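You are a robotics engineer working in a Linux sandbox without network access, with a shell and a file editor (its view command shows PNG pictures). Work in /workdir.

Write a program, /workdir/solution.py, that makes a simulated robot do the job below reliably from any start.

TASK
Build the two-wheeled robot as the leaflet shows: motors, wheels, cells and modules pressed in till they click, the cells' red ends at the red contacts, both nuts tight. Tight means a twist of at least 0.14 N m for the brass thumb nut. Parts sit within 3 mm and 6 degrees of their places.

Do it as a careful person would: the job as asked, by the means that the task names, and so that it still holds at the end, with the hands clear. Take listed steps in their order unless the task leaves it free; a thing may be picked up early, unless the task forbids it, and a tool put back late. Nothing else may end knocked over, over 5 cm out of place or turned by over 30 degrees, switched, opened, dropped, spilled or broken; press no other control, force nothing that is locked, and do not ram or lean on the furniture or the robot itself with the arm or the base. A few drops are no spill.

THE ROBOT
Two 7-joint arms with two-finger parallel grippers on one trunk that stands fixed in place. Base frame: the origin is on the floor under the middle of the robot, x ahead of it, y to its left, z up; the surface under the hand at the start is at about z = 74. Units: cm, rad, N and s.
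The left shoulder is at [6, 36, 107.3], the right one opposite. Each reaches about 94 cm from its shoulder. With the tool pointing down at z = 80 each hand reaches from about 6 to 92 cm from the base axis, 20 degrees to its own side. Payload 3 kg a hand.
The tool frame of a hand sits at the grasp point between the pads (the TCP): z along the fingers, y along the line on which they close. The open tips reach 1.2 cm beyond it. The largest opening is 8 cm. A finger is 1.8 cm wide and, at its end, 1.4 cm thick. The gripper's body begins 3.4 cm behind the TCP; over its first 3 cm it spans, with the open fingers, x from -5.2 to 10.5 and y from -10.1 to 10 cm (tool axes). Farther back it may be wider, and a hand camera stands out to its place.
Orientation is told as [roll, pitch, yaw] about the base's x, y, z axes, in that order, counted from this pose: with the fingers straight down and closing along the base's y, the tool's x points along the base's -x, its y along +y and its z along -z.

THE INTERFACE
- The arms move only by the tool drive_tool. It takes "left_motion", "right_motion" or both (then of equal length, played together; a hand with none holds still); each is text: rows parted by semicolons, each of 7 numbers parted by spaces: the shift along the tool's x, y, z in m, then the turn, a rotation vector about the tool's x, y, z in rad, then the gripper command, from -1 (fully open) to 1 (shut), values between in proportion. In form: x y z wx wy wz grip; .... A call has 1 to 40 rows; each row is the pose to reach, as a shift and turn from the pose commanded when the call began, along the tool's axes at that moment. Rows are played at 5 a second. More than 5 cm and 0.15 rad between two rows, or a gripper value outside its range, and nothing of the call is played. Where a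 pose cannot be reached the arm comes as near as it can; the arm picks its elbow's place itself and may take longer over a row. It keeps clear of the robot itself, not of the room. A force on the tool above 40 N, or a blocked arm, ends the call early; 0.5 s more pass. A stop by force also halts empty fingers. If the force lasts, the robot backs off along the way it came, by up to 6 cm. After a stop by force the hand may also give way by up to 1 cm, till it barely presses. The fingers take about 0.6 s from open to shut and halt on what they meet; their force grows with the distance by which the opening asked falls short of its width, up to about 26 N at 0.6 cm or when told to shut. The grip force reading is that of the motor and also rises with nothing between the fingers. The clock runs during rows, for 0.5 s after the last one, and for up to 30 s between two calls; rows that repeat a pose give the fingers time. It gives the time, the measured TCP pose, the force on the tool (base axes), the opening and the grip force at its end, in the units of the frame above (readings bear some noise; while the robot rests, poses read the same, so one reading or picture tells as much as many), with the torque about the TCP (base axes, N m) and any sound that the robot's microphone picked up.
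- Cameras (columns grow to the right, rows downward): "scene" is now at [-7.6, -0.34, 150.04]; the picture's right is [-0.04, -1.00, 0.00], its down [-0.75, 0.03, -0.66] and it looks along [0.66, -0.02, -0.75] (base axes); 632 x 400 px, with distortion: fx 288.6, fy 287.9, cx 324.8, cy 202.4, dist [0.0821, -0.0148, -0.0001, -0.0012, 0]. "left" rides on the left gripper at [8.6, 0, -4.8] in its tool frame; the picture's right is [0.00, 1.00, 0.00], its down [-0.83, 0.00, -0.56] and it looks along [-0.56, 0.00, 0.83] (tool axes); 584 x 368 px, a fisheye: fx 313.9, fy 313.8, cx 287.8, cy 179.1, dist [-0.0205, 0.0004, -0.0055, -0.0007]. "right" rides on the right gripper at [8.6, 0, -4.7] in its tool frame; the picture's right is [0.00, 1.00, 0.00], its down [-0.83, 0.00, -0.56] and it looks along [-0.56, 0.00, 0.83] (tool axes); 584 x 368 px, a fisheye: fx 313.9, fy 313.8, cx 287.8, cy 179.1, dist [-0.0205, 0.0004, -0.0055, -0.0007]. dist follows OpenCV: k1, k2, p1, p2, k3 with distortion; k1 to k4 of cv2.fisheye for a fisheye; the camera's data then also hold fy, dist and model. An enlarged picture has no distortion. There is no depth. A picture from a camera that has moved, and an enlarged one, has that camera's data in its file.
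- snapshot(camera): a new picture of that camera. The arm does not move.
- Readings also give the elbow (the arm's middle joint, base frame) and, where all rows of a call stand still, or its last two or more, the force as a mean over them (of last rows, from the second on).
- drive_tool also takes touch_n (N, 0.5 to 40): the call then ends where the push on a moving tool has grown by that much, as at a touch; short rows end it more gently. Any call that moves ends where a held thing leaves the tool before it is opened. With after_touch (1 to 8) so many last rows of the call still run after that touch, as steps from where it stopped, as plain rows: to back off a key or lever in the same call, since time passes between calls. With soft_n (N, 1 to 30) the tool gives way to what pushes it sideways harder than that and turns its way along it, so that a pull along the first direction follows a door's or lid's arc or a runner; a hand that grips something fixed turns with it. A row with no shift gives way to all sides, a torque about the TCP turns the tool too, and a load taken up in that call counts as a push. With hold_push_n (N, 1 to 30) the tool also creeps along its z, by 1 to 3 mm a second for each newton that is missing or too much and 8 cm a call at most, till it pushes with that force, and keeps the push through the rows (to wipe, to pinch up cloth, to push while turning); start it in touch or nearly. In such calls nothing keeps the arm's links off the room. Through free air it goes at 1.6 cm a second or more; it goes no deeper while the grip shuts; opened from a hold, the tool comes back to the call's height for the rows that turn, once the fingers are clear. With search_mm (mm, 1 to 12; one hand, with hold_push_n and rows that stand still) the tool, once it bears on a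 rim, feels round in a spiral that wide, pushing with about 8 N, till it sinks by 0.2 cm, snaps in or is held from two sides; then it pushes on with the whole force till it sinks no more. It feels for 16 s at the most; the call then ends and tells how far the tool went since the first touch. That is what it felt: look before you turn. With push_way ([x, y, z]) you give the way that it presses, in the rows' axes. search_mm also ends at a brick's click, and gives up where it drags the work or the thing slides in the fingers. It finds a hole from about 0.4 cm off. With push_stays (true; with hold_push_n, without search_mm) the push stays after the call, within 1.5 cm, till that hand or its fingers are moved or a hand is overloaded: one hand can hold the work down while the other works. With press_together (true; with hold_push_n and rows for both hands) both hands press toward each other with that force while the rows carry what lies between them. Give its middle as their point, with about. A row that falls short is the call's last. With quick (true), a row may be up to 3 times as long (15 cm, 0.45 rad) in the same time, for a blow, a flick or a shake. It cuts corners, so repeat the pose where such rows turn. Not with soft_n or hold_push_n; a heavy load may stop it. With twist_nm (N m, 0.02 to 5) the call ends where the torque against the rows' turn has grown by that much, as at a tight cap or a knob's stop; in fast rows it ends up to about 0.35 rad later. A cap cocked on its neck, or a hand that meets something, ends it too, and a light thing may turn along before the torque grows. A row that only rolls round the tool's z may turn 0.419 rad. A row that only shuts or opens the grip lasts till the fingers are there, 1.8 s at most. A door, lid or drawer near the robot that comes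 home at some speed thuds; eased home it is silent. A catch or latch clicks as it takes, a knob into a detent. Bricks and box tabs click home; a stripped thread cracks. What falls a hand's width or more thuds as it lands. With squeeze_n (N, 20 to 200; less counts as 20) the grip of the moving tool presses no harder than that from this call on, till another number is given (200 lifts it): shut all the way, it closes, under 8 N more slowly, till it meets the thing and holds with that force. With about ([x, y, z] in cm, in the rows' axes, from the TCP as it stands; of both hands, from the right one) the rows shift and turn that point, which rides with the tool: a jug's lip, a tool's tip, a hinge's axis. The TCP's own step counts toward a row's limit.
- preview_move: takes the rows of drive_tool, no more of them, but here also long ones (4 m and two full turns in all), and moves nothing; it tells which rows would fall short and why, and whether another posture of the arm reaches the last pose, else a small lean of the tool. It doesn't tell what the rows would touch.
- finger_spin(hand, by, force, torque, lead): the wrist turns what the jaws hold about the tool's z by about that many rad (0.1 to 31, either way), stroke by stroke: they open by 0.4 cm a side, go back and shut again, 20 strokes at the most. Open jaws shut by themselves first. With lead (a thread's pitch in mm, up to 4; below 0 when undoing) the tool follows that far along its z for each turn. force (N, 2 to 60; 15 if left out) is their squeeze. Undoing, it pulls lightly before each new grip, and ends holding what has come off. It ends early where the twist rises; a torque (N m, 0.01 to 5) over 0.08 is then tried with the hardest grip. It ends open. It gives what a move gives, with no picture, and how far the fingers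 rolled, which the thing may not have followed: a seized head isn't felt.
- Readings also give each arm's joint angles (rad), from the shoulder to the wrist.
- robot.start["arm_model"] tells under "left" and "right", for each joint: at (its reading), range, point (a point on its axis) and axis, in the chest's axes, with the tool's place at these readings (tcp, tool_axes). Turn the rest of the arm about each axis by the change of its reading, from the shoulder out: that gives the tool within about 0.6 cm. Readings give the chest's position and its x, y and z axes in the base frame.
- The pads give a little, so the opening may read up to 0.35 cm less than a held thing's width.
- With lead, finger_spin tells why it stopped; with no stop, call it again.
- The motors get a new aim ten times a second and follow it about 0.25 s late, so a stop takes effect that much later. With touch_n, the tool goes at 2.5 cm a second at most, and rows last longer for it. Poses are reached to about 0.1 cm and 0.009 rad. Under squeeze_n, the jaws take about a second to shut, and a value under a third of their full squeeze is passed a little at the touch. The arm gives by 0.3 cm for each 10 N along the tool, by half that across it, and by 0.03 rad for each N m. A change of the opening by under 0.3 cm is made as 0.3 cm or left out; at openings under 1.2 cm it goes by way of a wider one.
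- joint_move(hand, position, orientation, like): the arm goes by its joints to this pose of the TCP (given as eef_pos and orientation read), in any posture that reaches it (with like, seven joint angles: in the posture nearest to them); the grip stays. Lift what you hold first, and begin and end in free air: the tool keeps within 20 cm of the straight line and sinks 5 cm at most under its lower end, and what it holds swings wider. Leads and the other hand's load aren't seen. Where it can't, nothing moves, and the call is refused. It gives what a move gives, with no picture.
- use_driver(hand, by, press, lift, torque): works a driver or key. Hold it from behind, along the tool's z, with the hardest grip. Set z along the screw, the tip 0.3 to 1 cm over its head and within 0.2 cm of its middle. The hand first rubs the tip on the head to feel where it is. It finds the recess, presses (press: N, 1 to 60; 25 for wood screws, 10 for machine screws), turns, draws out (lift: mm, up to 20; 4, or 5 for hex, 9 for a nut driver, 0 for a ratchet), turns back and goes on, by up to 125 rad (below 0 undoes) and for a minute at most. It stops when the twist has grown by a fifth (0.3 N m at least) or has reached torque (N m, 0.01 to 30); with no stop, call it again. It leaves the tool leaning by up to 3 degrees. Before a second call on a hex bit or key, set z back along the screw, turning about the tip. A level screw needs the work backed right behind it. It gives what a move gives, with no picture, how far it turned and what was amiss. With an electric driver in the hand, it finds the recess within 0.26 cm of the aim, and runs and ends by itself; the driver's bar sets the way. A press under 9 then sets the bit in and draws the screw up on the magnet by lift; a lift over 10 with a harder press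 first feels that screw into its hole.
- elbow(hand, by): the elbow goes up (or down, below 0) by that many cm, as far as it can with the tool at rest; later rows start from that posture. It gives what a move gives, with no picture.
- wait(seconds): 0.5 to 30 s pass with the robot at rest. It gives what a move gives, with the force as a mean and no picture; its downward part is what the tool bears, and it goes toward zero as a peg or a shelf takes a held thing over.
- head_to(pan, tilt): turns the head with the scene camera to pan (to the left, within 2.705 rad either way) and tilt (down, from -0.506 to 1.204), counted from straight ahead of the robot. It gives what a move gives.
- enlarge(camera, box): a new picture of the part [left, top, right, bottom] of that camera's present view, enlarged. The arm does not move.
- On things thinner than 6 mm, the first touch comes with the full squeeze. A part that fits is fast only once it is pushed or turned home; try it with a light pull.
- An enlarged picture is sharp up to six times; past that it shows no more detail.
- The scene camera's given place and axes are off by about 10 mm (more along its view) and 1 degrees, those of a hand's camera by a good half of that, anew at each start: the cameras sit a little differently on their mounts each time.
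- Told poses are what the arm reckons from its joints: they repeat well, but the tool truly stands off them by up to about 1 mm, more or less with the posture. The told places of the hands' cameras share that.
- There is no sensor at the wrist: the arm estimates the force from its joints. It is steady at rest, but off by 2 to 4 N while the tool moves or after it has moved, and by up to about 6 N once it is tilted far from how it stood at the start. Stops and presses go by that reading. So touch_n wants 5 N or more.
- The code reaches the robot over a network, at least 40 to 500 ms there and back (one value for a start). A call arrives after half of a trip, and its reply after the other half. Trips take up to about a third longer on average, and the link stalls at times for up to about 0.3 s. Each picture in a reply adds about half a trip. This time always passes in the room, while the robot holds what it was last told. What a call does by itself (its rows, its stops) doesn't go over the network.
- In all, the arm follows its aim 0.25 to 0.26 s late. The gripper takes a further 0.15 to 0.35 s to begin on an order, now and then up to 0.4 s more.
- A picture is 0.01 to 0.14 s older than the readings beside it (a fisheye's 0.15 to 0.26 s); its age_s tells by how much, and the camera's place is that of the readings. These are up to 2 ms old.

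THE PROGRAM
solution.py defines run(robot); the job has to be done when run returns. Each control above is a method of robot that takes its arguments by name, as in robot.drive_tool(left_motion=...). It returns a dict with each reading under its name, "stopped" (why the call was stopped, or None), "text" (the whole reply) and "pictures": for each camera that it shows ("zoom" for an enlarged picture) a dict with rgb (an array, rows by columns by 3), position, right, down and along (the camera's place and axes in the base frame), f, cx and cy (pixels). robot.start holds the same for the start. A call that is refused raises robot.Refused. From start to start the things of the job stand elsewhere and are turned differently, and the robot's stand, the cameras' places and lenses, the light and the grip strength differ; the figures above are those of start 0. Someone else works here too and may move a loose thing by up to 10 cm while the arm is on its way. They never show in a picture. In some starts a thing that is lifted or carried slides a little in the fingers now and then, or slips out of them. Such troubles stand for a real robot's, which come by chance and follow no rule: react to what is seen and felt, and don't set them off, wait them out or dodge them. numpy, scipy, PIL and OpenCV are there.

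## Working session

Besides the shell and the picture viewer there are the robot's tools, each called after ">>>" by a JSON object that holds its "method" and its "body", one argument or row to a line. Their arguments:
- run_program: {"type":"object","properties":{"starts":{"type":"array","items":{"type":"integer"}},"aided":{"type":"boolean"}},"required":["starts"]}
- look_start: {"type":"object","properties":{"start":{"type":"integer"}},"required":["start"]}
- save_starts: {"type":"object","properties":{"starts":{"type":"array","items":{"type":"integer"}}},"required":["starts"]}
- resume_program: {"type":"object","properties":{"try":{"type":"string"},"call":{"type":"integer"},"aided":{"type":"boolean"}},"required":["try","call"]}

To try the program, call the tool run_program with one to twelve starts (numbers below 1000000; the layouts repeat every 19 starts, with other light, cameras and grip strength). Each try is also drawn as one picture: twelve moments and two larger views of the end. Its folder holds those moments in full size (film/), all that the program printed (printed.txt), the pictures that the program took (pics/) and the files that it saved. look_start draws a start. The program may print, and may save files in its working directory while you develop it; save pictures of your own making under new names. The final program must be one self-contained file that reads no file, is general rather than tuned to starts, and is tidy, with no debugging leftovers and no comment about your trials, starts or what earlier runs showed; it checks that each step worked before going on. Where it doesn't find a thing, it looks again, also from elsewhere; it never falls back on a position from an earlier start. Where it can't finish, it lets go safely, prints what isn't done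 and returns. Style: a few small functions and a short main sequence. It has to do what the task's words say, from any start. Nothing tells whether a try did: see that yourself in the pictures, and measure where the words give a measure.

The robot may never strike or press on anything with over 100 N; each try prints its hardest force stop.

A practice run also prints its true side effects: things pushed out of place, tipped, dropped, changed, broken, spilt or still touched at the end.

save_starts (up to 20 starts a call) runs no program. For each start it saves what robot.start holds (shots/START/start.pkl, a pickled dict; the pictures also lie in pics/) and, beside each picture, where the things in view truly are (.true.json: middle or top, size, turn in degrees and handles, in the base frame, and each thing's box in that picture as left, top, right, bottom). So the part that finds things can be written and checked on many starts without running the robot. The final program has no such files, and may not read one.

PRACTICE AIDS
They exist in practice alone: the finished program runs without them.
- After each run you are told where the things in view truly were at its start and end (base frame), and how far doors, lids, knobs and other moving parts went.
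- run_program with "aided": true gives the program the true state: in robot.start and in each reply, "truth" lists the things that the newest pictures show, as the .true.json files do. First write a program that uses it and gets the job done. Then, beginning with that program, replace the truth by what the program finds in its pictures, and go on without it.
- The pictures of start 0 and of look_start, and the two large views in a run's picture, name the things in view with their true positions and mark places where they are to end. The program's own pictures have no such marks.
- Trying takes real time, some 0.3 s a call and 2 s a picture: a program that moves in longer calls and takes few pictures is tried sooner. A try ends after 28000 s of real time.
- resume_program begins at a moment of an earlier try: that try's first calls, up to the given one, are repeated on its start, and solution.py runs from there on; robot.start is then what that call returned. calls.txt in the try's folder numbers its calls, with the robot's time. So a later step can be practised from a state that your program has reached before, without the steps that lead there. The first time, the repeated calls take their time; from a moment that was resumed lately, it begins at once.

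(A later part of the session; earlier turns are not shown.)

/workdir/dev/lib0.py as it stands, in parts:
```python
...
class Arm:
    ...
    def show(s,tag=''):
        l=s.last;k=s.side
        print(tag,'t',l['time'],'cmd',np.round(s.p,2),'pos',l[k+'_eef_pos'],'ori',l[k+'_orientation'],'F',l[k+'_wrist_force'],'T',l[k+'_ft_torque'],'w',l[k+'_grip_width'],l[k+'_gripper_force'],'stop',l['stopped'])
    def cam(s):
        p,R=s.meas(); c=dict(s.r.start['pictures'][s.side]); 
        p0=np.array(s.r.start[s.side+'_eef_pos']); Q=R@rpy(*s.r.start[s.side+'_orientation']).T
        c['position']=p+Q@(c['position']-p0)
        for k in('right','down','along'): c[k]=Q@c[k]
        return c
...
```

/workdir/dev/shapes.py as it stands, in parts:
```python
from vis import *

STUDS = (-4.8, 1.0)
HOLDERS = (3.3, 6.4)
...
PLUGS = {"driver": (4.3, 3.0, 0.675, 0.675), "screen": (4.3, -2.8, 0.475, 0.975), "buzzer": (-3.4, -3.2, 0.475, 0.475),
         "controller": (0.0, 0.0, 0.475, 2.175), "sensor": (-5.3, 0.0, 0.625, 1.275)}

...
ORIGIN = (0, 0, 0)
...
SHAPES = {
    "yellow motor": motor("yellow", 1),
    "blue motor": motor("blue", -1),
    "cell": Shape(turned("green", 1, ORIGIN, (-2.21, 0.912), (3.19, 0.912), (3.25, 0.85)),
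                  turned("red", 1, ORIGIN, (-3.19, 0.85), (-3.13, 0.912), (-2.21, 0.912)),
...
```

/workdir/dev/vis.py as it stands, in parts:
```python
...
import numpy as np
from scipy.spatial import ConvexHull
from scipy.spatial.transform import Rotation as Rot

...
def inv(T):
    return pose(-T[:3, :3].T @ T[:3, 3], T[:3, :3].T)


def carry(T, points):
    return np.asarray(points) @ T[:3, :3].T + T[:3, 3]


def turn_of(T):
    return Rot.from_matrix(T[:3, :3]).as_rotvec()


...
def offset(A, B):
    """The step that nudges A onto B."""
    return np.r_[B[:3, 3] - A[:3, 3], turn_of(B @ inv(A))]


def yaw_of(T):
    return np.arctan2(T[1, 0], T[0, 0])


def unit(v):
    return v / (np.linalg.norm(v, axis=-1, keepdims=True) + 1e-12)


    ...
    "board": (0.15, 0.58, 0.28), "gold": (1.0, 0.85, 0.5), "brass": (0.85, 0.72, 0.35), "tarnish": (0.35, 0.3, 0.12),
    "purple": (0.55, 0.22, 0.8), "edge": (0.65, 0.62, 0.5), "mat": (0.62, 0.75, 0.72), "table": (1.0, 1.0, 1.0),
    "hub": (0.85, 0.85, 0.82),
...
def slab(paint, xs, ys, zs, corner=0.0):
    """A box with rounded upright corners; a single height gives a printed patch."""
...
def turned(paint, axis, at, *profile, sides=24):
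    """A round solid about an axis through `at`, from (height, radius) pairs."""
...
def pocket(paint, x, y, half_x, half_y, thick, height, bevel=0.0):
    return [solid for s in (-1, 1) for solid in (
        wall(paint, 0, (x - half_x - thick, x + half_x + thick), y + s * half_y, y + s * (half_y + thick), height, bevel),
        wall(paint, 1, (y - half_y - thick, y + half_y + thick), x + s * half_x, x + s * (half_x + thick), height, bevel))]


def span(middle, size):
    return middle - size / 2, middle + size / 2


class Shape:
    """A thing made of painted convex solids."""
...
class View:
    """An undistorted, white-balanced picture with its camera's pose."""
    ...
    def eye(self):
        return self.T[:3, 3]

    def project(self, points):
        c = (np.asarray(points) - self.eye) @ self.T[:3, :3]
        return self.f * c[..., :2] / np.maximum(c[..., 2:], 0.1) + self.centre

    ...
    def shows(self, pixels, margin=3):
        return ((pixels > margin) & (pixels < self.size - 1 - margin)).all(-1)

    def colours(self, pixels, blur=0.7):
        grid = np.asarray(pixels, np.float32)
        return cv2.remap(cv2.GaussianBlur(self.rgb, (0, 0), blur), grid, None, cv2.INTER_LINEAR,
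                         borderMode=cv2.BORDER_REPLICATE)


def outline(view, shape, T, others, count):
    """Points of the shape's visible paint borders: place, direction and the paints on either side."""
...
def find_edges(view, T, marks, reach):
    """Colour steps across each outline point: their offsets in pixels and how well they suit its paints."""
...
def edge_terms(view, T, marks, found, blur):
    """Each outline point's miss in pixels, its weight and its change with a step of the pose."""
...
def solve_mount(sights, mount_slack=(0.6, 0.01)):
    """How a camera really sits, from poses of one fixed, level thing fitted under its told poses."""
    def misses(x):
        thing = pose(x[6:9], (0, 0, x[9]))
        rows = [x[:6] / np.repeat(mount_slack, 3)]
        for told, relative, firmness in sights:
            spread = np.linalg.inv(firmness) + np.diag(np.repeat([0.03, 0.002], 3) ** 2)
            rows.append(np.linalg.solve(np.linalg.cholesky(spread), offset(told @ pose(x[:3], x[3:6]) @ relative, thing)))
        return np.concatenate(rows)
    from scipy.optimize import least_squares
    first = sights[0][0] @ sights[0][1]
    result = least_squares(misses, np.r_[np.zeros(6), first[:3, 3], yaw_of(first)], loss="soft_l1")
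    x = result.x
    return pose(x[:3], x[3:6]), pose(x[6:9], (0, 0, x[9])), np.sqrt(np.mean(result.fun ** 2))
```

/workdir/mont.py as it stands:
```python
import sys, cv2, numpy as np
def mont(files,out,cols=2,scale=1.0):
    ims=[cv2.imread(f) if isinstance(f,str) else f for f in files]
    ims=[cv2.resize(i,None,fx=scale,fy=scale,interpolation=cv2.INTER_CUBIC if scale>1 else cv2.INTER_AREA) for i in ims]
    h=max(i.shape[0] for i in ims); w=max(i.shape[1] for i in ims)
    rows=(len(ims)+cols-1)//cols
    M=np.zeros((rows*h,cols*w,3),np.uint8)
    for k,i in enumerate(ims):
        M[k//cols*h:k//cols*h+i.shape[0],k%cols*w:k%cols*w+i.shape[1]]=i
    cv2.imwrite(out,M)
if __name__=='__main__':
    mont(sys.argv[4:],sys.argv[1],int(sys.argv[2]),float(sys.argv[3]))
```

```bash
mkdir -p /workdir/src && cd /workdir && cp dev/vis.py src/a_vis.py && python - <<'E'
s=open('src/a_vis.py').read()
s=s.replace("    from scipy.optimize import least_squares\n","").replace("from scipy.spatial import ConvexHull\n","from scipy.optimize import least_squares\nfrom scipy.spatial import ConvexHull\n")
open('src/a_vis.py','w').write(s)
s=open('dev/shapes.py').read().replace("from vis import *\n\n","# ---------------------------------------------------------------- the kit, each part as it sits in the finished robot\n\n")
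s=s.replace('''    "cell": Shape(''','''    "wheel": Shape(turned("black", 1, ORIGIN, (-0.79, 2.6), (-0.55, 2.695), (0.55, 2.695), (0.79, 2.6), sides=48),
                   turned("hub", 1, ORIGIN, (-0.8, 2.0), (0.8, 2.0), sides=48), turned("red", 1, ORIGIN, (-0.85, 0.445)),
                   turned("bore", 1, ORIGIN, (0.85, 0.3), sides=16)),
    "cell": Shape(''')
open('src/b_kit.py','w').write(s)
E
cat > src/c_arm.py <<'E'
# ---------------------------------------------------------------- arms

DOWN = np.diag([-1.0, 1.0, -1.0])


class Trouble(Exception):
    """A step did not go as meant."""


def hand_pose(at, yaw=0.0, pitch=0.0, roll=0.0):
    return pose(at, Rot.from_euler("xyz", (roll, pitch, yaw)).as_matrix() @ DOWN)


def shifted(T, shift):
    return pose(T[:3, 3] + shift, T[:3, :3])


def camera_pose(picture):
    u, _, v = np.linalg.svd(np.c_[picture["right"], picture["down"], picture["along"]])
    return pose(picture["position"], u @ v)


def sweeps(A, B, stride=4.5, turn=0.14):
    """Evenly spaced poses from A to B: with the wrist rolling the short way round, then the long way."""
    between = Rot.from_matrix(A[:3, :3].T @ B[:3, :3])
    short = (2 * np.arctan2(*between.as_quat()[2:]) + np.pi) % (2 * np.pi) - np.pi
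    lean, way = (between * Rot.from_rotvec((0, 0, -short))).as_rotvec(), B[:3, 3] - A[:3, 3]
    for roll in (short, short - np.copysign(2 * np.pi, short)):
        count = int(max(1, np.ceil(np.linalg.norm(way) / stride), np.ceil(np.hypot(roll, np.linalg.norm(lean)) / turn)))
        yield [shifted(A, k * way) @ pose(turn=k * lean) @ pose(turn=(0, 0, k * roll)) for k in np.arange(1, count + 1) / count]


class Chain:
    """An arm's kinematics, to foresee what it can reach."""

    def __init__(self, start, side):
        model, chest = start["arm_model"][side], pose(start["chest position"], np.transpose(start["chest axes"]))
        self.rest, (self.low, self.high) = np.array(model["at"]), np.transpose(model["range"])
        self.points, self.axes = carry(chest, model["point"]), unit(np.array(model["axis"]) @ chest[:3, :3].T)
        self.tool = chest @ pose(model["tcp"], np.transpose(model["tool_axes"]))

    def forward(self, angles):
        T, points, axes = np.eye(4), [], []
        for point, axis, R in zip(self.points, self.axes, Rot.from_rotvec(self.axes * (angles - self.rest)[:, None]).as_matrix()):
            points.append(carry(T, point))
            axes.append(T[:3, :3] @ axis)
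            T = T @ pose(point - R @ point, R)
        return T @ self.tool, np.array(points), np.array(axes)

    def solve(self, goal, angles, margin=0.08):
        """Joint angles near the given ones that reach the goal, or None."""
        low, high = self.low + margin, self.high - margin
        for _ in range(40):
            T, points, axes = self.forward(angles)
            miss = offset(T, goal) / (30, 30, 30, 1, 1, 1)
            if np.linalg.norm(miss) < 1e-3:
                return angles
            J = np.r_[np.cross(axes, T[:3, 3] - points).T / 30, axes.T]
            for _ in range(2):
                step = J.T @ np.linalg.solve(J @ J.T + 1e-3 * np.eye(6), miss)
                J[:, ((angles <= low) & (step < 0)) | ((angles >= high) & (step > 0))] = 0
            angles = np.clip(angles + step * min(1, 0.4 / (np.abs(step).max() + 1e-9)), low, high)
        return None

    def follow(self, path, angles):
        for T in path[2:-1:3] + path[-1:]:
            angles = self.solve(T, angles)
            if angles is None:
                break
        return angles


class Arm:
    """One arm with its gripper and camera."""

    def __init__(self, robot, side):
        self.robot, self.side, self.reply = robot, side, robot.start
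        self.sign = 1 if side == "left" else -1
        self.chain = Chain(robot.start, side)
        self.lens = robot.start["pictures"][side]
        self.camera = inv(self.pose) @ camera_pose(self.lens)
        self.mount, self.white, self.opening = np.eye(4), np.full(3, 170.0), 8.0

    def read(self, name):
        return np.array(self.reply[f"{self.side}_{name}"], float)

    @property
    def pose(self):
        return hand_pose(self.read("eef_pos"), *self.read("orientation")[::-1])

    def drive(self, path, **options):
        """Play poses as rows, counted from where the tool reads. False if a call was stopped."""
        while path:
            here = inv(self.pose)
            count = min(len(path), 40 if all(np.linalg.norm(turn_of(here @ T)) < 2.8 for T in path[:40]) else 18)
            rows = [(*(here @ T)[:3, 3] / 100, *turn_of(here @ T), 1 - self.opening / 4) for T in path[:count]]
            text = ";".join(" ".join(f"{value:.6f}" for value in row) for row in rows)
            self.reply = self.robot.drive_tool(**{f"{self.side}_motion": text}, **options)
            if self.reply["stopped"] or (path[count:] and not self.near(path[count - 1])):
                return False
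            path = path[count:]
        return True

    def near(self, goal, within=0.4):
        miss = offset(self.pose, goal)
        return np.linalg.norm(miss[:3]) < within and np.linalg.norm(miss[3:]) < within / 15

    def move(self, goal, stride=2.0, rest=0, **options):
        """Go straight to a nearby pose."""
        path = next(sweeps(self.pose, goal, stride))
        return self.drive(path + path[-1:] * rest, **options)

    def settle(self, goal, within=0.04):
        for _ in range(4):
            if self.near(goal, within) or not self.move(goal):
                break

    def grip(self, opening, **options):
        """Open or shut the fingers to a width; returns the width they reach."""
        self.opening = float(np.clip(opening, 0, 8))
        self.drive([self.pose] * 2, **options)
        return self.read("grip_width")

    def look(self, point, radius):
        """An enlarged view of a ball of this radius around a point."""
        c = carry(inv(self.pose @ self.camera @ self.mount), point)
        centre = self.lens["f"] * np.arctan2(np.hypot(*c[:2]), c[2]) * unit(c[:2]) + (self.lens["cx"], self.lens["cy"])
        half, size = max(42.0, self.lens["f"] * np.arctan(radius / np.linalg.norm(c))), np.array(self.lens["rgb"].shape[1::-1])
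        centre = np.clip(centre, 20, size - 20)
        box = np.r_[np.maximum(centre - half, 0), np.minimum(centre + half, size)]
        picture = self.robot.enlarge(camera=self.side, box=[int(v) for v in box])["pictures"]["zoom"]
        return View(picture, camera_pose(picture) @ self.mount, self.white)
E
cat > dev/hook.py <<'E'
# dev only: logging proxy, saved pictures, saved state
import pickle, time, sys, os
import numpy as np
np.set_printoptions(precision=3,suppress=True,linewidth=200)
class Proxy:
    def __init__(s,robot,verbose=True):
        s._r=robot; s.start=robot.start; s.Refused=robot.Refused; s.n=0; s.verbose=verbose; s.time=robot.start['time']; s.truth={}
        s.last=robot.start
    def __getattr__(s,name):
        if name.startswith('_'): raise AttributeError(name)
        f=getattr(s._r,name)
        def call(**kw):
            r=f(**kw); s.n+=1; s.time=r.get('time',s.time); s.last=r
            if name not in('enlarge','snapshot'):
                extra=[l for l in r['text'].split('\n') if l and not l.startswith(('left_','right_','time','chest','head'))]
                opts={k:v for k,v in kw.items() if not k.endswith('_motion')}
                if extra or r['stopped'] or (opts and s.verbose):
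                    side=kw.get('hand') or ('left' if 'left_motion' in kw else 'right')
                    print(f'   [{s.n} t={s.time:.1f}] {name} {opts} pos',r[side+'_eef_pos'],'F',r[side+'_wrist_force'],'w',r[side+'_grip_width'],'|',r['stopped'],'|',' / '.join(extra)[:600])
            return r
        return call
E
cat > build.py <<'E'
import sys,glob
src=''.join(open(f).read().rstrip('\n')+'\n\n\n' for f in sorted(glob.glob('/workdir/src/[a-z]_*.py'))).rstrip('\n')+'\n'
open('/workdir/dev/sol.py','w').write(src)
if len(sys.argv)>1:
    if sys.argv[1]!='final': src+='\n\n'+open(f'/workdir/dev/{sys.argv[1]}.py').read()
    open('/workdir/solution.py','w').write(src)
print(src.count('\n'),'lines')
E
python build.py; cd dev; python - <<'E'
from sol import *
import pickle
np.set_printoptions(precision=3,suppress=True,linewidth=200)
# mat and table colours in the scene pictures
import json
for s in range(19):
    st=pickle.load(open(f'../shots/{s}/start.pkl','rb')); th=json.load(open(f'../shots/{s}/pics/000_scene.true.json'))['things']
    w=[t['centre'] for t in th if t['name']=='drive wheel']
    if len(w)<2: print(s,'wheel hidden'); continue
    C=np.array([w[0][0]-5,(w[0][1]+w[1][1])/2,74])
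    p=st['pictures']['scene']; v=View(p,camera_pose(p),np.ones(3))
    def med(xs,ys):
        g=np.stack([*np.meshgrid(np.linspace(*xs,20),np.linspace(*ys,40)),np.zeros((40,20))],-1)+C
        return np.median(v.colours(v.project(g),0.5).reshape(-1,3),0)
    m,t=med((-11,5),(-28,28)),med((-25,-15),(-28,28))
    print(s,C[:2],t,m/t)
E
```

```text
507 lines
0 [66.5  4. ] [158.232 156.345 155.066] [0.706 0.825 0.803]
1 [61.5 -1. ] [169.199 163.451 153.658] [0.687 0.797 0.763]
2 [66.5 -1. ] [207.97  219.989 220.496] [0.792 0.9   0.879]
3 [66.5 -6. ] [195.79  196.811 194.216] [0.756 0.865 0.848]
4 [61.5 -1. ] [160.034 170.156 170.669] [0.686 0.795 0.772]
5 [61.5 -1. ] [211.61  196.793 176.773] [0.713 0.817 0.797]
6 [66.5  9. ] [179.133 170.121 151.21 ] [0.746 0.855 0.822]
7 [61.5 -1. ] [176.877 173.746 165.357] [0.715 0.825 0.811]
8 [66.5  4. ] [196.631 215.613 222.618] [0.681 0.78  0.768]
9 [71.5 -6. ] [224.93  216.154 206.952] [0.7   0.797 0.779]
10 [61.5 -6. ] [177.313 177.613 170.824] [0.729 0.838 0.816]
11 [61.5 -1. ] [155.368 154.26  141.706] [0.669 0.776 0.744]
12 [66.5 -6. ] [195.934 182.204 163.111] [0.732 0.837 0.823]
13 [66.5 -1. ] [173.25  186.162 194.175] [0.723 0.833 0.817]
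14 [66.5  4. ] [147.42  144.192 136.546] [0.791 0.916 0.886]
15 [ 66.5 -11. ] [207.665 205.083 202.565] [0.753 0.855 0.838]
16 [66.5 -1. ] [173.31  172.96  171.648] [0.807 0.925 0.906]
17 [61.5  9. ] [179.032 180.634 172.363] [0.745 0.86  0.842]
18 [61.5  9. ] [169.014 165.952 153.556] [0.662 0.762 0.746]
```

```bash
cd /workdir/dev; python - <<'E'
import pickle,sys
sys.path.insert(0,'..')
from mont import mont
P=pickle.load(open('cap2.pkl','rb'))
mont([P[i]['rgb'][::-1,::-1,::-1].copy() for i in (34,35,36)]+[P[i]['rgb'][:,:,::-1].copy() for i in (31,32,33)],'../v/a.png',3,0.75)
E
```

```text
(no output)
```

View /workdir/v/a.png

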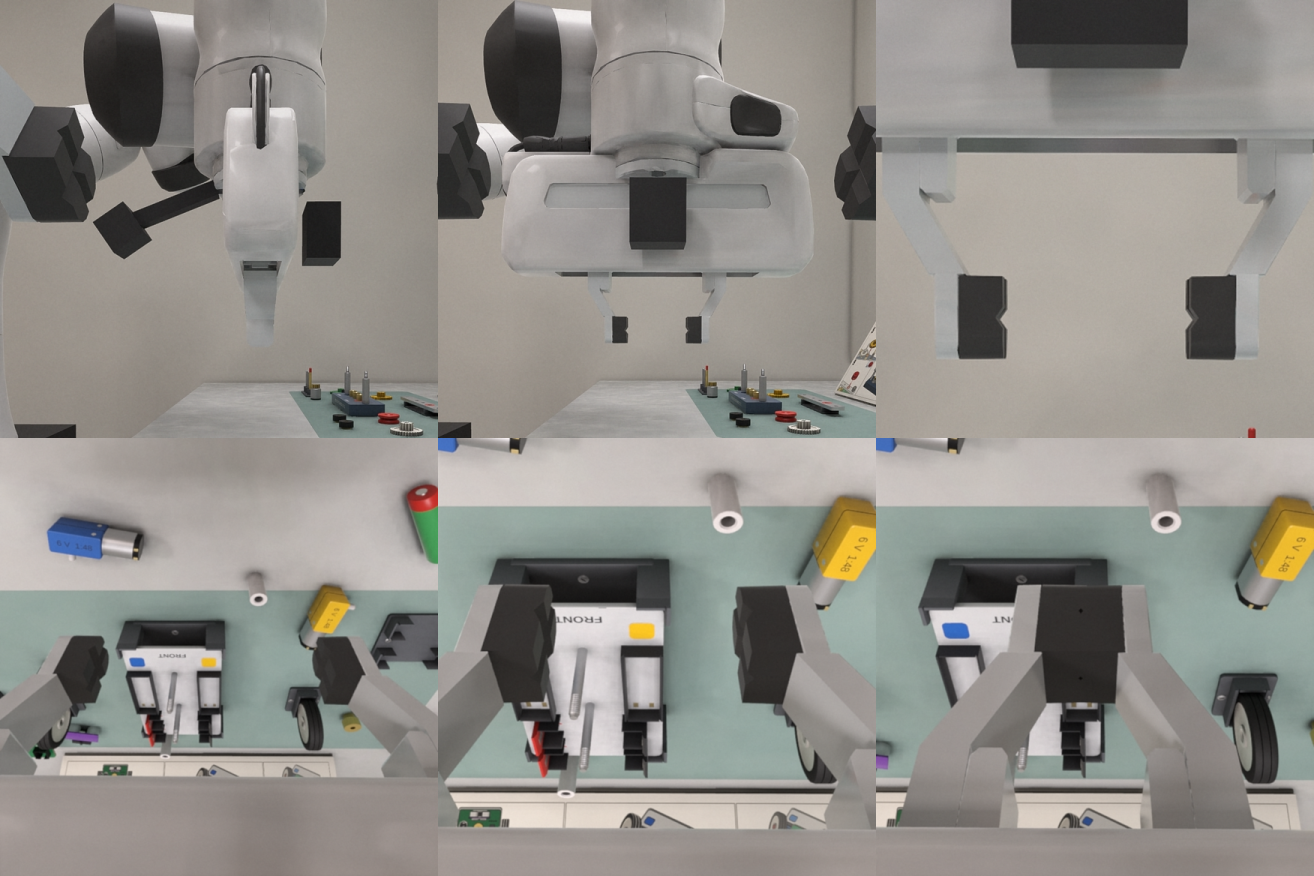

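```bash
cd /workdir/dev; cat > tr.py <<'E'
from sol import *
import pickle,json,sys,time
sys.path.insert(0,'/workdir')
from mont import mont
np.set_printoptions(precision=3,suppress=True,linewidth=200)
def start(s): return pickle.load(open(f'/workdir/shots/{s}/start.pkl','rb'))
def things(s): return json.load(open(f'/workdir/shots/{s}/pics/000_scene.true.json'))['things']
def centre(s):
    w=[t['centre'] for t in things(s) if t['name']=='drive wheel']
    return np.array([w[0][0]-5,(w[0][1]+w[1][1])/2,77.03])
E
python - <<'E'
from tr import *
ims=[]
for s in (1,3,6,9,15,17):
    p=start(s)['pictures']['scene']; C=centre(s); T=camera_pose(p)
    gx=np.arange(35,-42,-1/5); gy=np.arange(65,-65,-1/5); X=np.stack([*np.meshgrid(gx,gy,indexing='ij'),np.full((len(gx),len(gy)),-3.03)],-1)+C
    K=np.array([[p['f'],0,p['cx']],[0,p['fy'],p['cy']],[0,0,1]])
    px=cv2.projectPoints(carry(inv(T),X.reshape(-1,3)),np.zeros(3),np.zeros(3),K,p['dist'])[0].reshape(len(gx),len(gy),2).astype('float32')
    img=cv2.remap(p['rgb'][:,:,::-1].copy(),px,None,cv2.INTER_CUBIC)
    for k in range(-60,61,10):
        o=img.copy(); a=int((35-k)*5); q=int((65-k)*5)
        if 0<=a<len(gx): o[a,:]=(0,255,255); cv2.putText(img,str(k),(0,a),0,0.4,(0,0,255))
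        o[:,q]=(0,255,255); cv2.putText(img,str(k),(q,len(gx)-3),0,0.4,(0,0,255))
        img=cv2.addWeighted(img,0.8,o,0.2,0)
    ims.append(img)
mont(ims,'../v/a.png',2,1)
E
```

```text
(no output)
```

View /workdir/v/a.png

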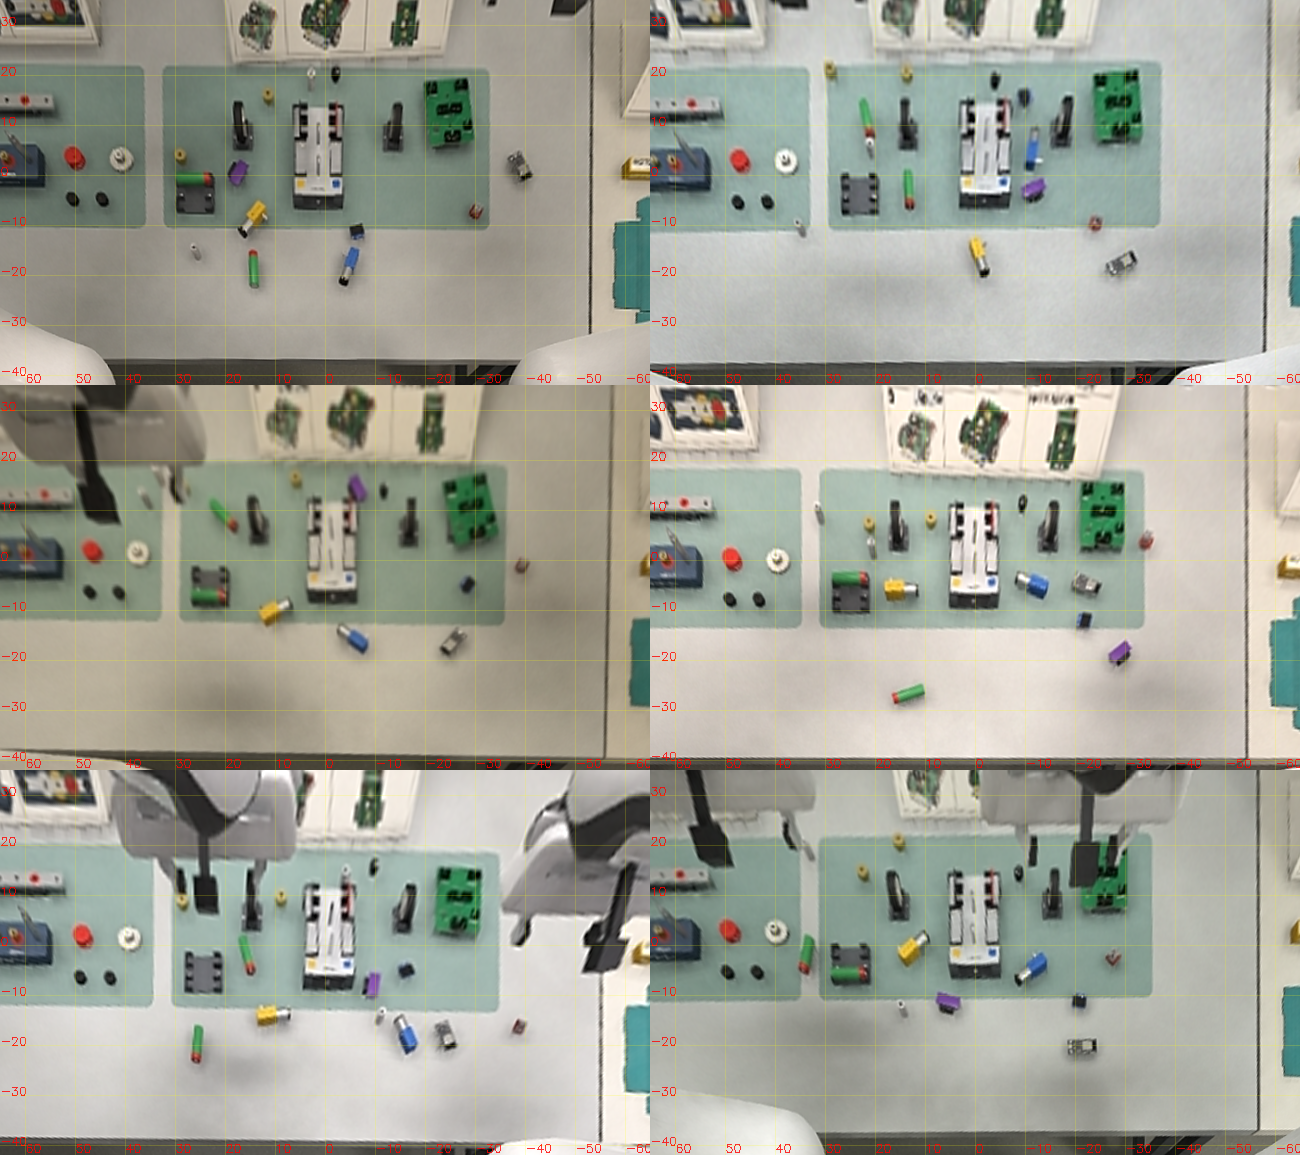

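```bash
cd /workdir && python - <<'E'
s=open('src/a_vis.py').read()
s=s.replace('"mat": (0.62, 0.75, 0.72)','"mat": (0.74, 0.85, 0.83)')
open('src/a_vis.py','w').write(s)
s=open('src/c_arm.py').read()
s=s.replace('''        self.lens = robot.start["pictures"][side]
        self.camera = inv(self.pose) @ camera_pose(self.lens)
        self.mount, self.white, self.opening = np.eye(4), np.full(3, 170.0), 8.0
''','''        self.frame, self.mount, self.white, self.opening = np.eye(4), np.eye(4), np.full(3, 170.0), 8.0
        self.lens, self.home = robot.start["pictures"][side], self.read("joint angles")
        self.camera = inv(self.pose) @ camera_pose(self.lens)
''').replace('''        return hand_pose(self.read("eef_pos"), *self.read("orientation")[::-1])
''','''        return inv(self.frame) @ hand_pose(self.read("eef_pos"), *self.read("orientation")[::-1])

    def reaches(self, goal):
        goal, wrist = self.frame @ goal, np.arange(7) == 6
        guesses = sorted((self.home + wrist * roll for roll in np.arange(-3, 2.1, 0.5)),
                         key=lambda angles: np.linalg.norm(offset(self.chain.forward(angles)[0], goal)[3:]))
        return self.chain.solve(goal, guesses[0], 0.15) is not None

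    def way_to(self, start, goal, angles):
        """Poses from start to goal that the joints can follow, and the angles at their end."""
        for path in sweeps(start, goal):
            end = self.chain.follow([self.frame @ T for T in path], angles)
            if end is not None:
                return path, end
        raise Trouble(f"the {self.side} arm finds no way")

    def go(self, *goals, rest=0):
        """Pass through poses in free air."""
        path, angles = [self.pose], self.read("joint angles")
        for goal in goals:
            leg, angles = self.way_to(path[-1], goal, angles)
            path += leg + leg[-1:]
        if not self.drive(path[1:-1] + path[-1:] * rest) or not self.near(goals[-1], 0.8):
            raise Trouble(f"the {self.side} arm was held up")
''').replace("return View(picture, camera_pose(picture) @ self.mount, self.white)","return View(picture, inv(self.frame) @ camera_pose(picture) @ self.mount, self.white)").replace('''"""One arm with its gripper and camera."""''','''"""One arm with its gripper and camera. Its poses are in the chassis's frame, as this arm reckons it."""''')
open('src/c_arm.py','w').write(s)
E
cat >> src/b_kit.py <<'E'


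def fixture_solids():
    yield slab("jig", (-8.95, 8.14), (-4.95, 4.95), (TABLE, -0.31))
    for s in (-1, 1):
        for x, d in ((-8.67, -1), (7.86, 1)):
            yield slab("jig", (x - 1.2 * d, x + 0.28 * d), (s * 4.67, s * 4.95), (TABLE, 0.29))
            yield slab("jig", (x, x + 0.28 * d), (s * 3.17, s * 4.95), (TABLE, 0.29))
        yield slab("jig", span(RACK[0], 5.2), span(s * RACK[1], 4.0), (TABLE, TABLE + 0.3))
        yield from ((paint, points + (0, 0, TABLE)) for paint, points in pocket("jig", RACK[0], s * RACK[1], 2.24, 0.94, 0.25, 1.2))
        for x in (TRAY[0] - 2.3, TRAY[0] + 2.3):
            yield slab("jig", span(x, 2.4), (TRAY[1] + s * 3.3, TRAY[1] + s * 3.55), (TABLE, TABLE + 1.22))
            yield from (slab("jig", span(x + d * 1.07, 0.26), (TRAY[1] + s * 2.0, TRAY[1] + s * 3.3), (TABLE, TABLE + 1.22)) for d in (-1, 1))
        yield slab("jig", span(STAND[0] + s * 4.4, 0.8), span(STAND[1], 5.6), (TABLE, TABLE + 1.2))
    yield slab("jig", span(TRAY[0], 7.2), span(TRAY[1], 7.6), (TABLE, TABLE + 0.28))
    yield slab("jig", span(STAND[0], 10.4), span(STAND[1], 5.6), (TABLE, TABLE + 0.25))


def surrounding_solids():
    """The leaflets and the neighbouring kits, as room that the hands keep out of."""
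    for ys in ((-21, 23.5), (43, 70), (-70, -56)):
        yield from (slab("white", (20.5 + 0.36 * z, 45), ys, (TABLE, TABLE + z + 1)) for z in range(28))
    yield slab("white", (-3, 3), (37.5, 70), (TABLE, TABLE + 2.5))
    yield slab("white", (-10, 13), (42, 70), (TABLE, TABLE + 2.0))
    yield slab("white", (-10, 13), (53, 70), (TABLE, TABLE + 9.0))


TABLE, RACK, TRAY, STAND = -3.03, (5.0, 15.0), (-6.5, 24.5), (8.6, -25.5)
FIXTURES, SURROUNDINGS = Shape(*fixture_solids()), Shape(*surrounding_solids())
HERE = np.eye(4)


def finger_solids(width):
    for s in (-1, 1):
        yield slab("black", (-0.9, 0.9), (s * width / 2, s * (width / 2 + 1.45)), (-0.6, 1.2))
        yield "steel", np.array([(x, s * (width / 2 + y), z) for x in (-1.1, 1.1)
                                 for y, z in ((0.7, -0.6), (1.45, -0.6), (2.6, -2.7), (2.6, -3.4), (1.0, -3.4))])
E
cat > src/e_plan.py <<'E'
# ---------------------------------------------------------------- room for the hand

def hand_points(width):
    """Points on the hand's surface, in its own frame."""
    def grid(xs, ys, zs):
        return np.stack(np.meshgrid(xs, ys, zs), -1).reshape(-1, 3)
    line = np.linspace
    pad = grid(line(-0.9, 0.9, 10), width / 2 + line(0, 1.45, 8), (1.2, 0.6, 0, -0.6))
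    shank = np.concatenate([grid((-1.1, 0, 1.1), width / 2 + y + line(-1, 0, 3), z) for y, z in zip(line(1.6, 2.6, 5), line(-0.9, -2.7, 5))])
    body = np.concatenate([grid(line(-x, x, 7), line(0, 10.5, 18), z) for x, z in ((2.4, -3.1), (3.0, -5), (3.5, -7), (3.5, -9.5))])
    sides = np.concatenate([grid(x, line(0, 1.9, 3), z) for x, z in (
        (line(-5.6, -3, 5), -4.2), (-5.6, line(-8.5, -4.2, 6)), (line(3, 9.4, 10), -4.1), (10.2, -5.0), (11.0, -6.0), (11.7, -7.2))])
    a = line(0, np.pi, 16)
    wrist = np.concatenate([np.c_[r * np.cos(a), r * np.sin(a), z + 0 * a] for r, z in ((8, -10), (9, -13), (10, -17), (11, -22))])
    half = np.concatenate([pad, shank, body, sides, wrist])
    return np.concatenate([half, half * (1, -1, 1)])


class Relief:
    """The height of whatever stands on the bench, millimetre by millimetre."""

    CORNER = np.array([-60.0, -70.0])

    def __init__(self, things):
        self.heights, self.grown = np.full((1050, 1400), TABLE, np.float32), {}
        solids = [carry(T, points) for shape, T in things for _, points in shape.solids]
        for points in sorted(solids, key=lambda points: points[:, 2].max()):
            ring = cv2.convexHull(np.round((points[:, :2] - self.CORNER)[:, ::-1] * 160).astype(np.int32))
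            cv2.fillConvexPoly(self.heights, ring, float(points[:, 2].max()), cv2.LINE_8, 4)

    def room(self, points, margin):
        """How far the points stand above all that is within the margin of them; below zero they collide."""
        if margin not in self.grown:
            size = 2 * round(10 * margin) + 1
            self.grown[margin] = cv2.dilate(self.heights, np.ones((size, size), np.uint8))
        cells = np.clip(np.round((points[..., :2] - self.CORNER) * 10).astype(int), 0, np.array(self.heights.shape) - 1)
        return (points[..., 2] - self.grown[margin][cells[..., 0], cells[..., 1]]).min(-1)
E
cat > dev/x1.py <<'E'
sys_path = __import__('sys').path; sys_path.insert(0,'/workdir/dev'); sys_path.insert(0,'/workdir')
from hook import *
from mont import mont
PICS=[]
def truth_pose(t,C):
    n=t['name']; yaw=np.radians(t['yaw']+90); c=np.array(t['centre'])-C
    key={'yellow drive motor':'yellow motor','blue drive motor':'blue motor','drive wheel':'wheel','long battery cell':'cell','tall spacer':'spacer','carrier deck':'deck','brass thumb nut':'nut','screen module':'screen','motor driver module':'driver','buzzer module':'buzzer','distance sensor':'sensor','main controller module':'controller'}[n]
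    if key=='wheel': return key,pose(c,(0,0,0 if c[1]<0 else np.pi))
    if key=='cell': return key,pose(c,(0,0,yaw))
    if key=='deck': return key,pose(c-(0,0,0.22),(0,0,yaw))
    if key=='sensor': return key,pose((c[0],c[1],TABLE+0.68),(0,0,yaw))@pose(turn=(0,-np.pi/2,0))@pose((0,0,-1.45))
    return key,pose((c[0],c[1],TABLE),(0,0,yaw))
def overlay(v,things,others=(),size=584,gam=0.7):
    img=(255*np.clip(v.rgb/1.35,0,1)**gam).astype('uint8')[:,:,::-1].copy()
    for k,(sh,T) in enumerate(things):
        m=outline(v,sh,T,list(others)+things[:k]+things[k+1:],1200)
        if len(m['places'])==0: continue
        f=find_edges(v,T,m,5); _,w,_=edge_terms(v,T,m,f,1.0)
        for p,ww in zip(v.project(carry(T,m['places'])),w):
            cv2.circle(img,(int(p[0]*16),int(p[1]*16)),12,(0,255,0) if ww>0.45 else (255,0,255),-1,cv2.LINE_AA,4)
    return img
def keep(name,v,things,others=()):
    PICS.append((name,v,[T for _,T in things])); cv2.imwrite(f'o{len(PICS):02d}_{name}.png',overlay(v,things,others))
def viewpoint(arm,point,yaw,pitch,distance):
    T=hand_pose((0,0,0),yaw,pitch); cam=T@arm.camera
    return shifted(T,np.asarray(point)-cam[:3,2]*distance-cam[:3,3])
def calibrate(arm):
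    sights=[]; T=HERE
    for yaw,pitch in [(0,0.1),(-arm.sign*0.9,-0.2),(-arm.sign*1.8,0),(arm.sign*0.9,-0.1)]:
        arm.go(viewpoint(arm,(0,0,0),yaw,pitch,25),rest=1)
        v=arm.look((0,0,0),11)
        g=np.array([(x,y,TABLE) for x in np.linspace(-11,12,24) for y in (-10,-8.5,-7,7,8.5,10)]); px=v.project(g); px=px[v.shows(px)]
        v.rgb*=arm.white.astype('float32'); arm.white=np.median(v.colours(px[None])[0],0)/PAINT['mat']; v.rgb/=arm.white.astype('float32')
        T,seen,F=fit(CHASSIS,HERE,[v],(1,1,1,.02,.02,.02),reach=1.0); T,seen,F=fit(CHASSIS,T,[v],(1,1,1,.02,.02,.02),reach=0.2)
        print('cal',T[:3,3],round(seen,2),arm.white); sights.append((v.T,inv(v.T)@T,F))
    M,T,r=solve_mount(sights); arm.mount=M; arm.frame=arm.frame@T; print('mount',M[:3,3],np.degrees(turn_of(M)),'frame',arm.frame[:3,3],np.degrees(yaw_of(arm.frame)),r)
def park(arm):
    P=inv(arm.frame)@hand_pose((38,45*arm.sign,108)); arm.go(shifted(arm.pose,(0,0,max(0,14-arm.pose[2,3]))),P)
def fingers(arm): return Shape(*finger_solids(float(arm.read('grip_width')))),arm.pose
def show(tag,arm,goal): print(tag,'miss',offset(goal,arm.pose)*[1,1,1,57,57,57],'F',arm.read('wrist_force'),'Tq',arm.read('ft_torque'),'w',arm.read('grip_width'),arm.read('gripper_force'))
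def pick(arm,name,T,G,width,placed,gap=0.6):
    sh=SHAPES[name]; arm.opening=min(8,width+2*gap)
    top=lambda P: pose((P[0,3],P[1,3],10),P[:3,:3])
    arm.go(top(arm.pose),top(T@G),shifted(T@G,(0,0,5.5)),rest=1)
    v=arm.look(carry(T,sh.middle),sh.radius+1.5); oth=[(FIXTURES,HERE),fingers(arm)]
    sl=(0.5,0.5,0.05,.003,.003,0.1) if name!='deck' else (0.5,0.5,0.3,.1,.1,0.1)
    T1,seen,_=fit(sh,T,[v],sl,reach=0.5,others=oth); print(name,'found',offset(T,T1)*[1,1,1,57,57,57],round(seen,2)); keep(name+'_pick',v,[(sh,T1)],oth)
    P=T1@G
    arm.move(shifted(P,(0,0,2)),2); arm.move(P,1.0,touch_n=8); arm.settle(P); show('at grasp',arm,P)
    grip=inv(T1)@arm.pose
    arm.grip(0); show('gripped',arm,P)
    arm.move(shifted(P,(0,0,3)),1.0); show('lifted',arm,shifted(P,(0,0,3)))
    return grip
def align(arm,name,goal,grip,back,placed,target=(CHASSIS,HERE),z=10):
    sh=SHAPES[name]; top=lambda P: pose((P[0,3],P[1,3],z),P[:3,:3]); hover=shifted(goal,back)
    arm.go(top(arm.pose),top(hover@grip),shifted(hover@grip,(0,0,2))); fix=HERE
    for k in range(3):
        arm.settle(fix@hover@grip); show('hover',arm,fix@hover@grip)
        H=arm.pose@inv(grip); v=arm.look(carry(H,sh.middle)-np.array(back)/2,max(sh.radius+1,4.5)); F=fingers(arm)
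        H1,seen,Fm=fit(sh,H,[v],(0.1,0.1,0.1,.02,.03,.02),reach=0.25,others=[F,target]+placed,axes=arm.pose[:3,:3])
        C,seen2,Fc=fit(target[0],target[1],[v],(.15,.15,.1,.003,.003,.005),reach=0.25,others=[F,(sh,H1)]+placed)
        fix=C@inv(target[1]); grip=inv(H1)@arm.pose
        miss=offset(fix@hover,H1)
        print(' held',offset(H,H1)*[1,1,1,57,57,57],round(seen,2),'target',offset(target[1],C)*[1,1,1,57,57,57],round(seen2,2),'miss',miss*[1,1,1,57,57,57])
        keep(name+'_hover',v,[(sh,H1),(target[0],C)],[F]+placed)
        if k and np.abs(miss[:2]).max()<0.04: break
    return fix@goal@grip
def check(arm,name,goal,placed,target=(CHASSIS,HERE)):
    sh=SHAPES[name]; v=arm.look(carry(goal,sh.middle),max(sh.radius+1,5)); F=fingers(arm)
    C,seen2,Fc=fit(target[0],target[1],[v],(.15,.15,.1,.003,.003,.005),reach=0.25,others=[F,(sh,goal)]+placed); fix=C@inv(target[1])
    H1,seen,Fm=fit(sh,fix@goal,[v],(0.1,0.1,0.2,.03,.03,.03),reach=0.25,others=[F,(target[0],C)]+placed)
    print(' check',name,offset(fix@goal,H1)*[1,1,1,57,57,57],round(seen,2),round(seen2,2)); keep(name+'_check',v,[(sh,H1),(target[0],C)],[F]+placed)
    return inv(fix)@H1
def save(robot,arms,**kw):
    pickle.dump(dict(arms={k:{n:getattr(a,n) for n in('frame','mount','white','opening','home','camera','lens','chain')} for k,a in arms.items()},**kw),open('/workdir/dev/state_x.pkl','wb')); print('SAVED at call',robot.n)
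E
cat > dev/x2.py <<'E'
exec(open('/workdir/dev/x1.py').read())
def run(robot):
    robot=Proxy(robot); arms={s:Arm(robot,s) for s in('left','right')}; L,R=arms.values()
    import json; th=json.load(open('/workdir/shots/0/pics/000_scene.true.json'))['things']; C=np.array([66.5,4,77.03])
    parts=[truth_pose(t,C) for t in th]; P=lambda n,k=0:[T for m,T in parts if m==n][k]
    for a in arms.values(): a.frame=pose(C); park(a)
    calibrate(R); park(R); calibrate(L)
    placed=[]
    try:
        for arm,name,s in((L,'yellow motor',1),(R,'blue motor',-1)):
            G=hand_pose((-0.4,0,2.2),0 if s>0 else 0)
            grip=pick(arm,name,P(name),G,1.9,placed); goal=pose((BAY[0],s*BAY[1],0))
            E=align(arm,name,goal,grip,(0,0,1.3),placed)
            arm.settle(shifted(E,(0,0,1.0))); show('above',arm,E)
            arm.move(shifted(E,(0,0,-0.5)),0.15,touch_n=8); show('touch',arm,E)
            if s>0:
                for k in range(4):
                    arm.move(shifted(arm.pose,(0,0,-0.15)),0.15,rest=2); show('press',arm,E)
            else:
                arm.drive([arm.pose]*12,hold_push_n=28); show('pushed',arm,E)
            arm.grip(2.8); show('open',arm,E); arm.move(shifted(E,(0,0,4)),1.0,rest=1)
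            check(arm,name,goal,placed); placed.append((SHAPES[name],goal))
            if s>0: park(arm)
    finally:
        pickle.dump(PICS,open('pics.pkl','wb')); print('calls',robot.n)
        pickle.dump({k:{n:getattr(a,n) for n in('frame','mount','white','opening','home','camera','lens')} for k,a in arms.items()},open('/workdir/dev/state_x.pkl','wb'))
E
python build.py x2
```

```text
634 lines
```

>>> {"method": "run_program", "body": {
  "starts": [0],
  "aided": true
}}

```text
start 0: the program crashed; ended at 122 s after 87 calls; force stops 0; side effects: none; picture: runs/007_start0/film.png
truly, at the start (base frame, cm): tall spacer middle [81.4, 1.0, 75.4], turned 143.0 degrees; tall spacer middle [52.0, 11.6, 75.4], turned -16.0 degrees; carrier deck middle [77.7, -19.6, 75.5], turned -90.0 degrees; yellow drive motor middle [56.1, 17.9, 75.1], turned -102.0 degrees; drive wheel middle [71.5, 19.0, 77.0], turned 90.0 degrees; blue drive motor middle [47.5, -0.9, 75.1], turned -11.0 degrees; drive wheel middle [71.5, -11.0, 77.0], turned 90.0 degrees; long battery cell middle [46.4, 24.1, 74.9], turned -146.0 degrees; long battery cell middle [78.1, 35.3, 74.9], turned 161.0 degrees; brass thumb nut middle [75.6, 25.7, 74.8], turned -127.0 degrees; brass thumb nut middle [84.7, 35.8, 74.8], turned 134.0 degrees; buzzer module middle [64.5, -10.5, 74.9], turned -103.0 degrees; main controller module middle [50.8, -21.5, 74.6], turned 14.0 degrees; motor driver module middle [58.3, -24.6, 75.0], turned -61.0 degrees; screen module middle [63.9, -21.7, 74.6], turned -90.0 degrees; distance sensor middle [79.7, -10.7, 74.8], turned -103.0 degrees
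truly, at the end (base frame, cm): tall spacer middle [81.4, 1.0, 75.4], turned 143.0 degrees; tall spacer middle [52.0, 11.6, 75.4], turned -16.0 degrees; carrier deck middle [77.7, -19.6, 75.5], turned -90.0 degrees; yellow drive motor middle [64.6, 7.4, 78.3], turned -90.0 degrees; drive wheel middle [71.5, 19.0, 77.0], turned 90.0 degrees; blue drive motor middle [64.6, 0.6, 78.2], turned -90.0 degrees; drive wheel middle [71.5, -11.0, 77.0], turned 90.0 degrees; long battery cell middle [46.4, 24.1, 74.9], turned -146.0 degrees; long battery cell middle [78.1, 35.3, 74.9], turned 161.0 degrees; brass thumb nut middle [75.6, 25.7, 74.8], turned -127.0 degrees; brass thumb nut middle [84.7, 35.8, 74.8], turned 134.0 degrees; buzzer module middle [64.5, -10.5, 74.9], turned -103.0 degrees; main controller module middle [50.8, -21.5, 74.6], turned 14.0 degrees; motor driver module middle [58.3, -24.6, 75.0], turned -61.0 degrees; screen module middle [63.9, -21.7, 74.6], turned -90.0 degrees; distance sensor middle [79.7, -10.7, 74.8], turned -103.0 degrees
turn about the tool's z of: [1.92, -4.712]
   [80 t=110.6] drive_tool {} pos [64.29, 0.59, 80.08] F [0.3, 3.2, 1.7] w 1.85 | None | right joints allow a turn about the tool's z of: [1.92, -4.712]
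   [81 t=111.4] drive_tool {} pos [64.17, 0.61, 80.08] F [0.4, 2.0, 2.0] w 1.85 | None | right joints allow a turn about the tool's z of: [1.92, -4.712]
   [82 t=112.2] drive_tool {} pos [64.16, 0.62, 80.08] F [0.3, 2.6, -0.1] w 1.85 | None | right joints allow a turn about the tool's z of: [1.92, -4.712]
above miss [-0.061  0.03   1.006 -0.041 -0.325  0.166] F [ 0.3  2.6 -0.1] Tq [-0.31  0.01  0.05] w 1.85 26.0
   [83 t=114.9] drive_tool {'touch_n': 8} pos [64.27, 0.61, 79.18] F [-1.4, 1.0, 1.5] w 1.85 | stopped in row 10 (right hand): the force on the tool changed by as much as was asked; the commanded pose now lies on the row's line, as far along as the tool got | right joints allow a turn about the tool's z of: [1.92, -4.712] / stopped in row 10 (right hand): the force on the tool changed by as much as was asked; the commanded pose now lies on the row's line, as far along as the tool got
touch miss [ 0.049  0.02   0.106 -0.041  0.017 -0.119] F [-1.4  1.   1.5] Tq [-0.19 -0.12 -0.01] w 1.85 25.9
   [84 t=117.9] drive_tool {'hold_push_n': 28} pos [64.25, 0.6, 79.07] F [-13.4, -6.1, 27.5] w 1.85 | None | right joints allow a turn about the tool's z of: [1.92, -4.712] / heard: snap
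pushed miss [ 0.029  0.01  -0.004  0.072 -0.154 -0.118] F [-13.4  -6.1  27.5] Tq [-0.28 -0.12  0.02] w 1.85 26.4
   [85 t=120.0] drive_tool {} pos [64.25, 0.62, 79.07] F [-3.1, 1.7, 2.1] w 2.83 | None | right joints allow a turn about the tool's z of: [1.92, -4.712]
open miss [ 0.029  0.03  -0.004 -0.041  0.017 -0.119] F [-3.1  1.7  2.1] Tq [-0.2  -0.26  0.04] w 2.83 0.2
   [86 t=121.8] drive_tool {} pos [64.27, 0.59, 81.75] F [-0.3, 3.8, 1.4] w 2.83 | None | right joints allow a turn about the tool's z of: [1.92, -4.712]
 check blue motor [ 0.003  0.002 -0.015 -0.033  1.026 -0.032] 0.65 0.77
Traceback (most recent call last):
  File "solution.py", line 633, in run
    pickle.dump(PICS,open('pics.pkl','wb')); print('calls',robot.n)
    ~~~~~~~~~~~^^^^^^^^^^^^^^^^^^^^^^^^^^^^
_pickle.PicklingError: Can't pickle <class '<run_path>.View'>: import of module '<run_path>' failed
```

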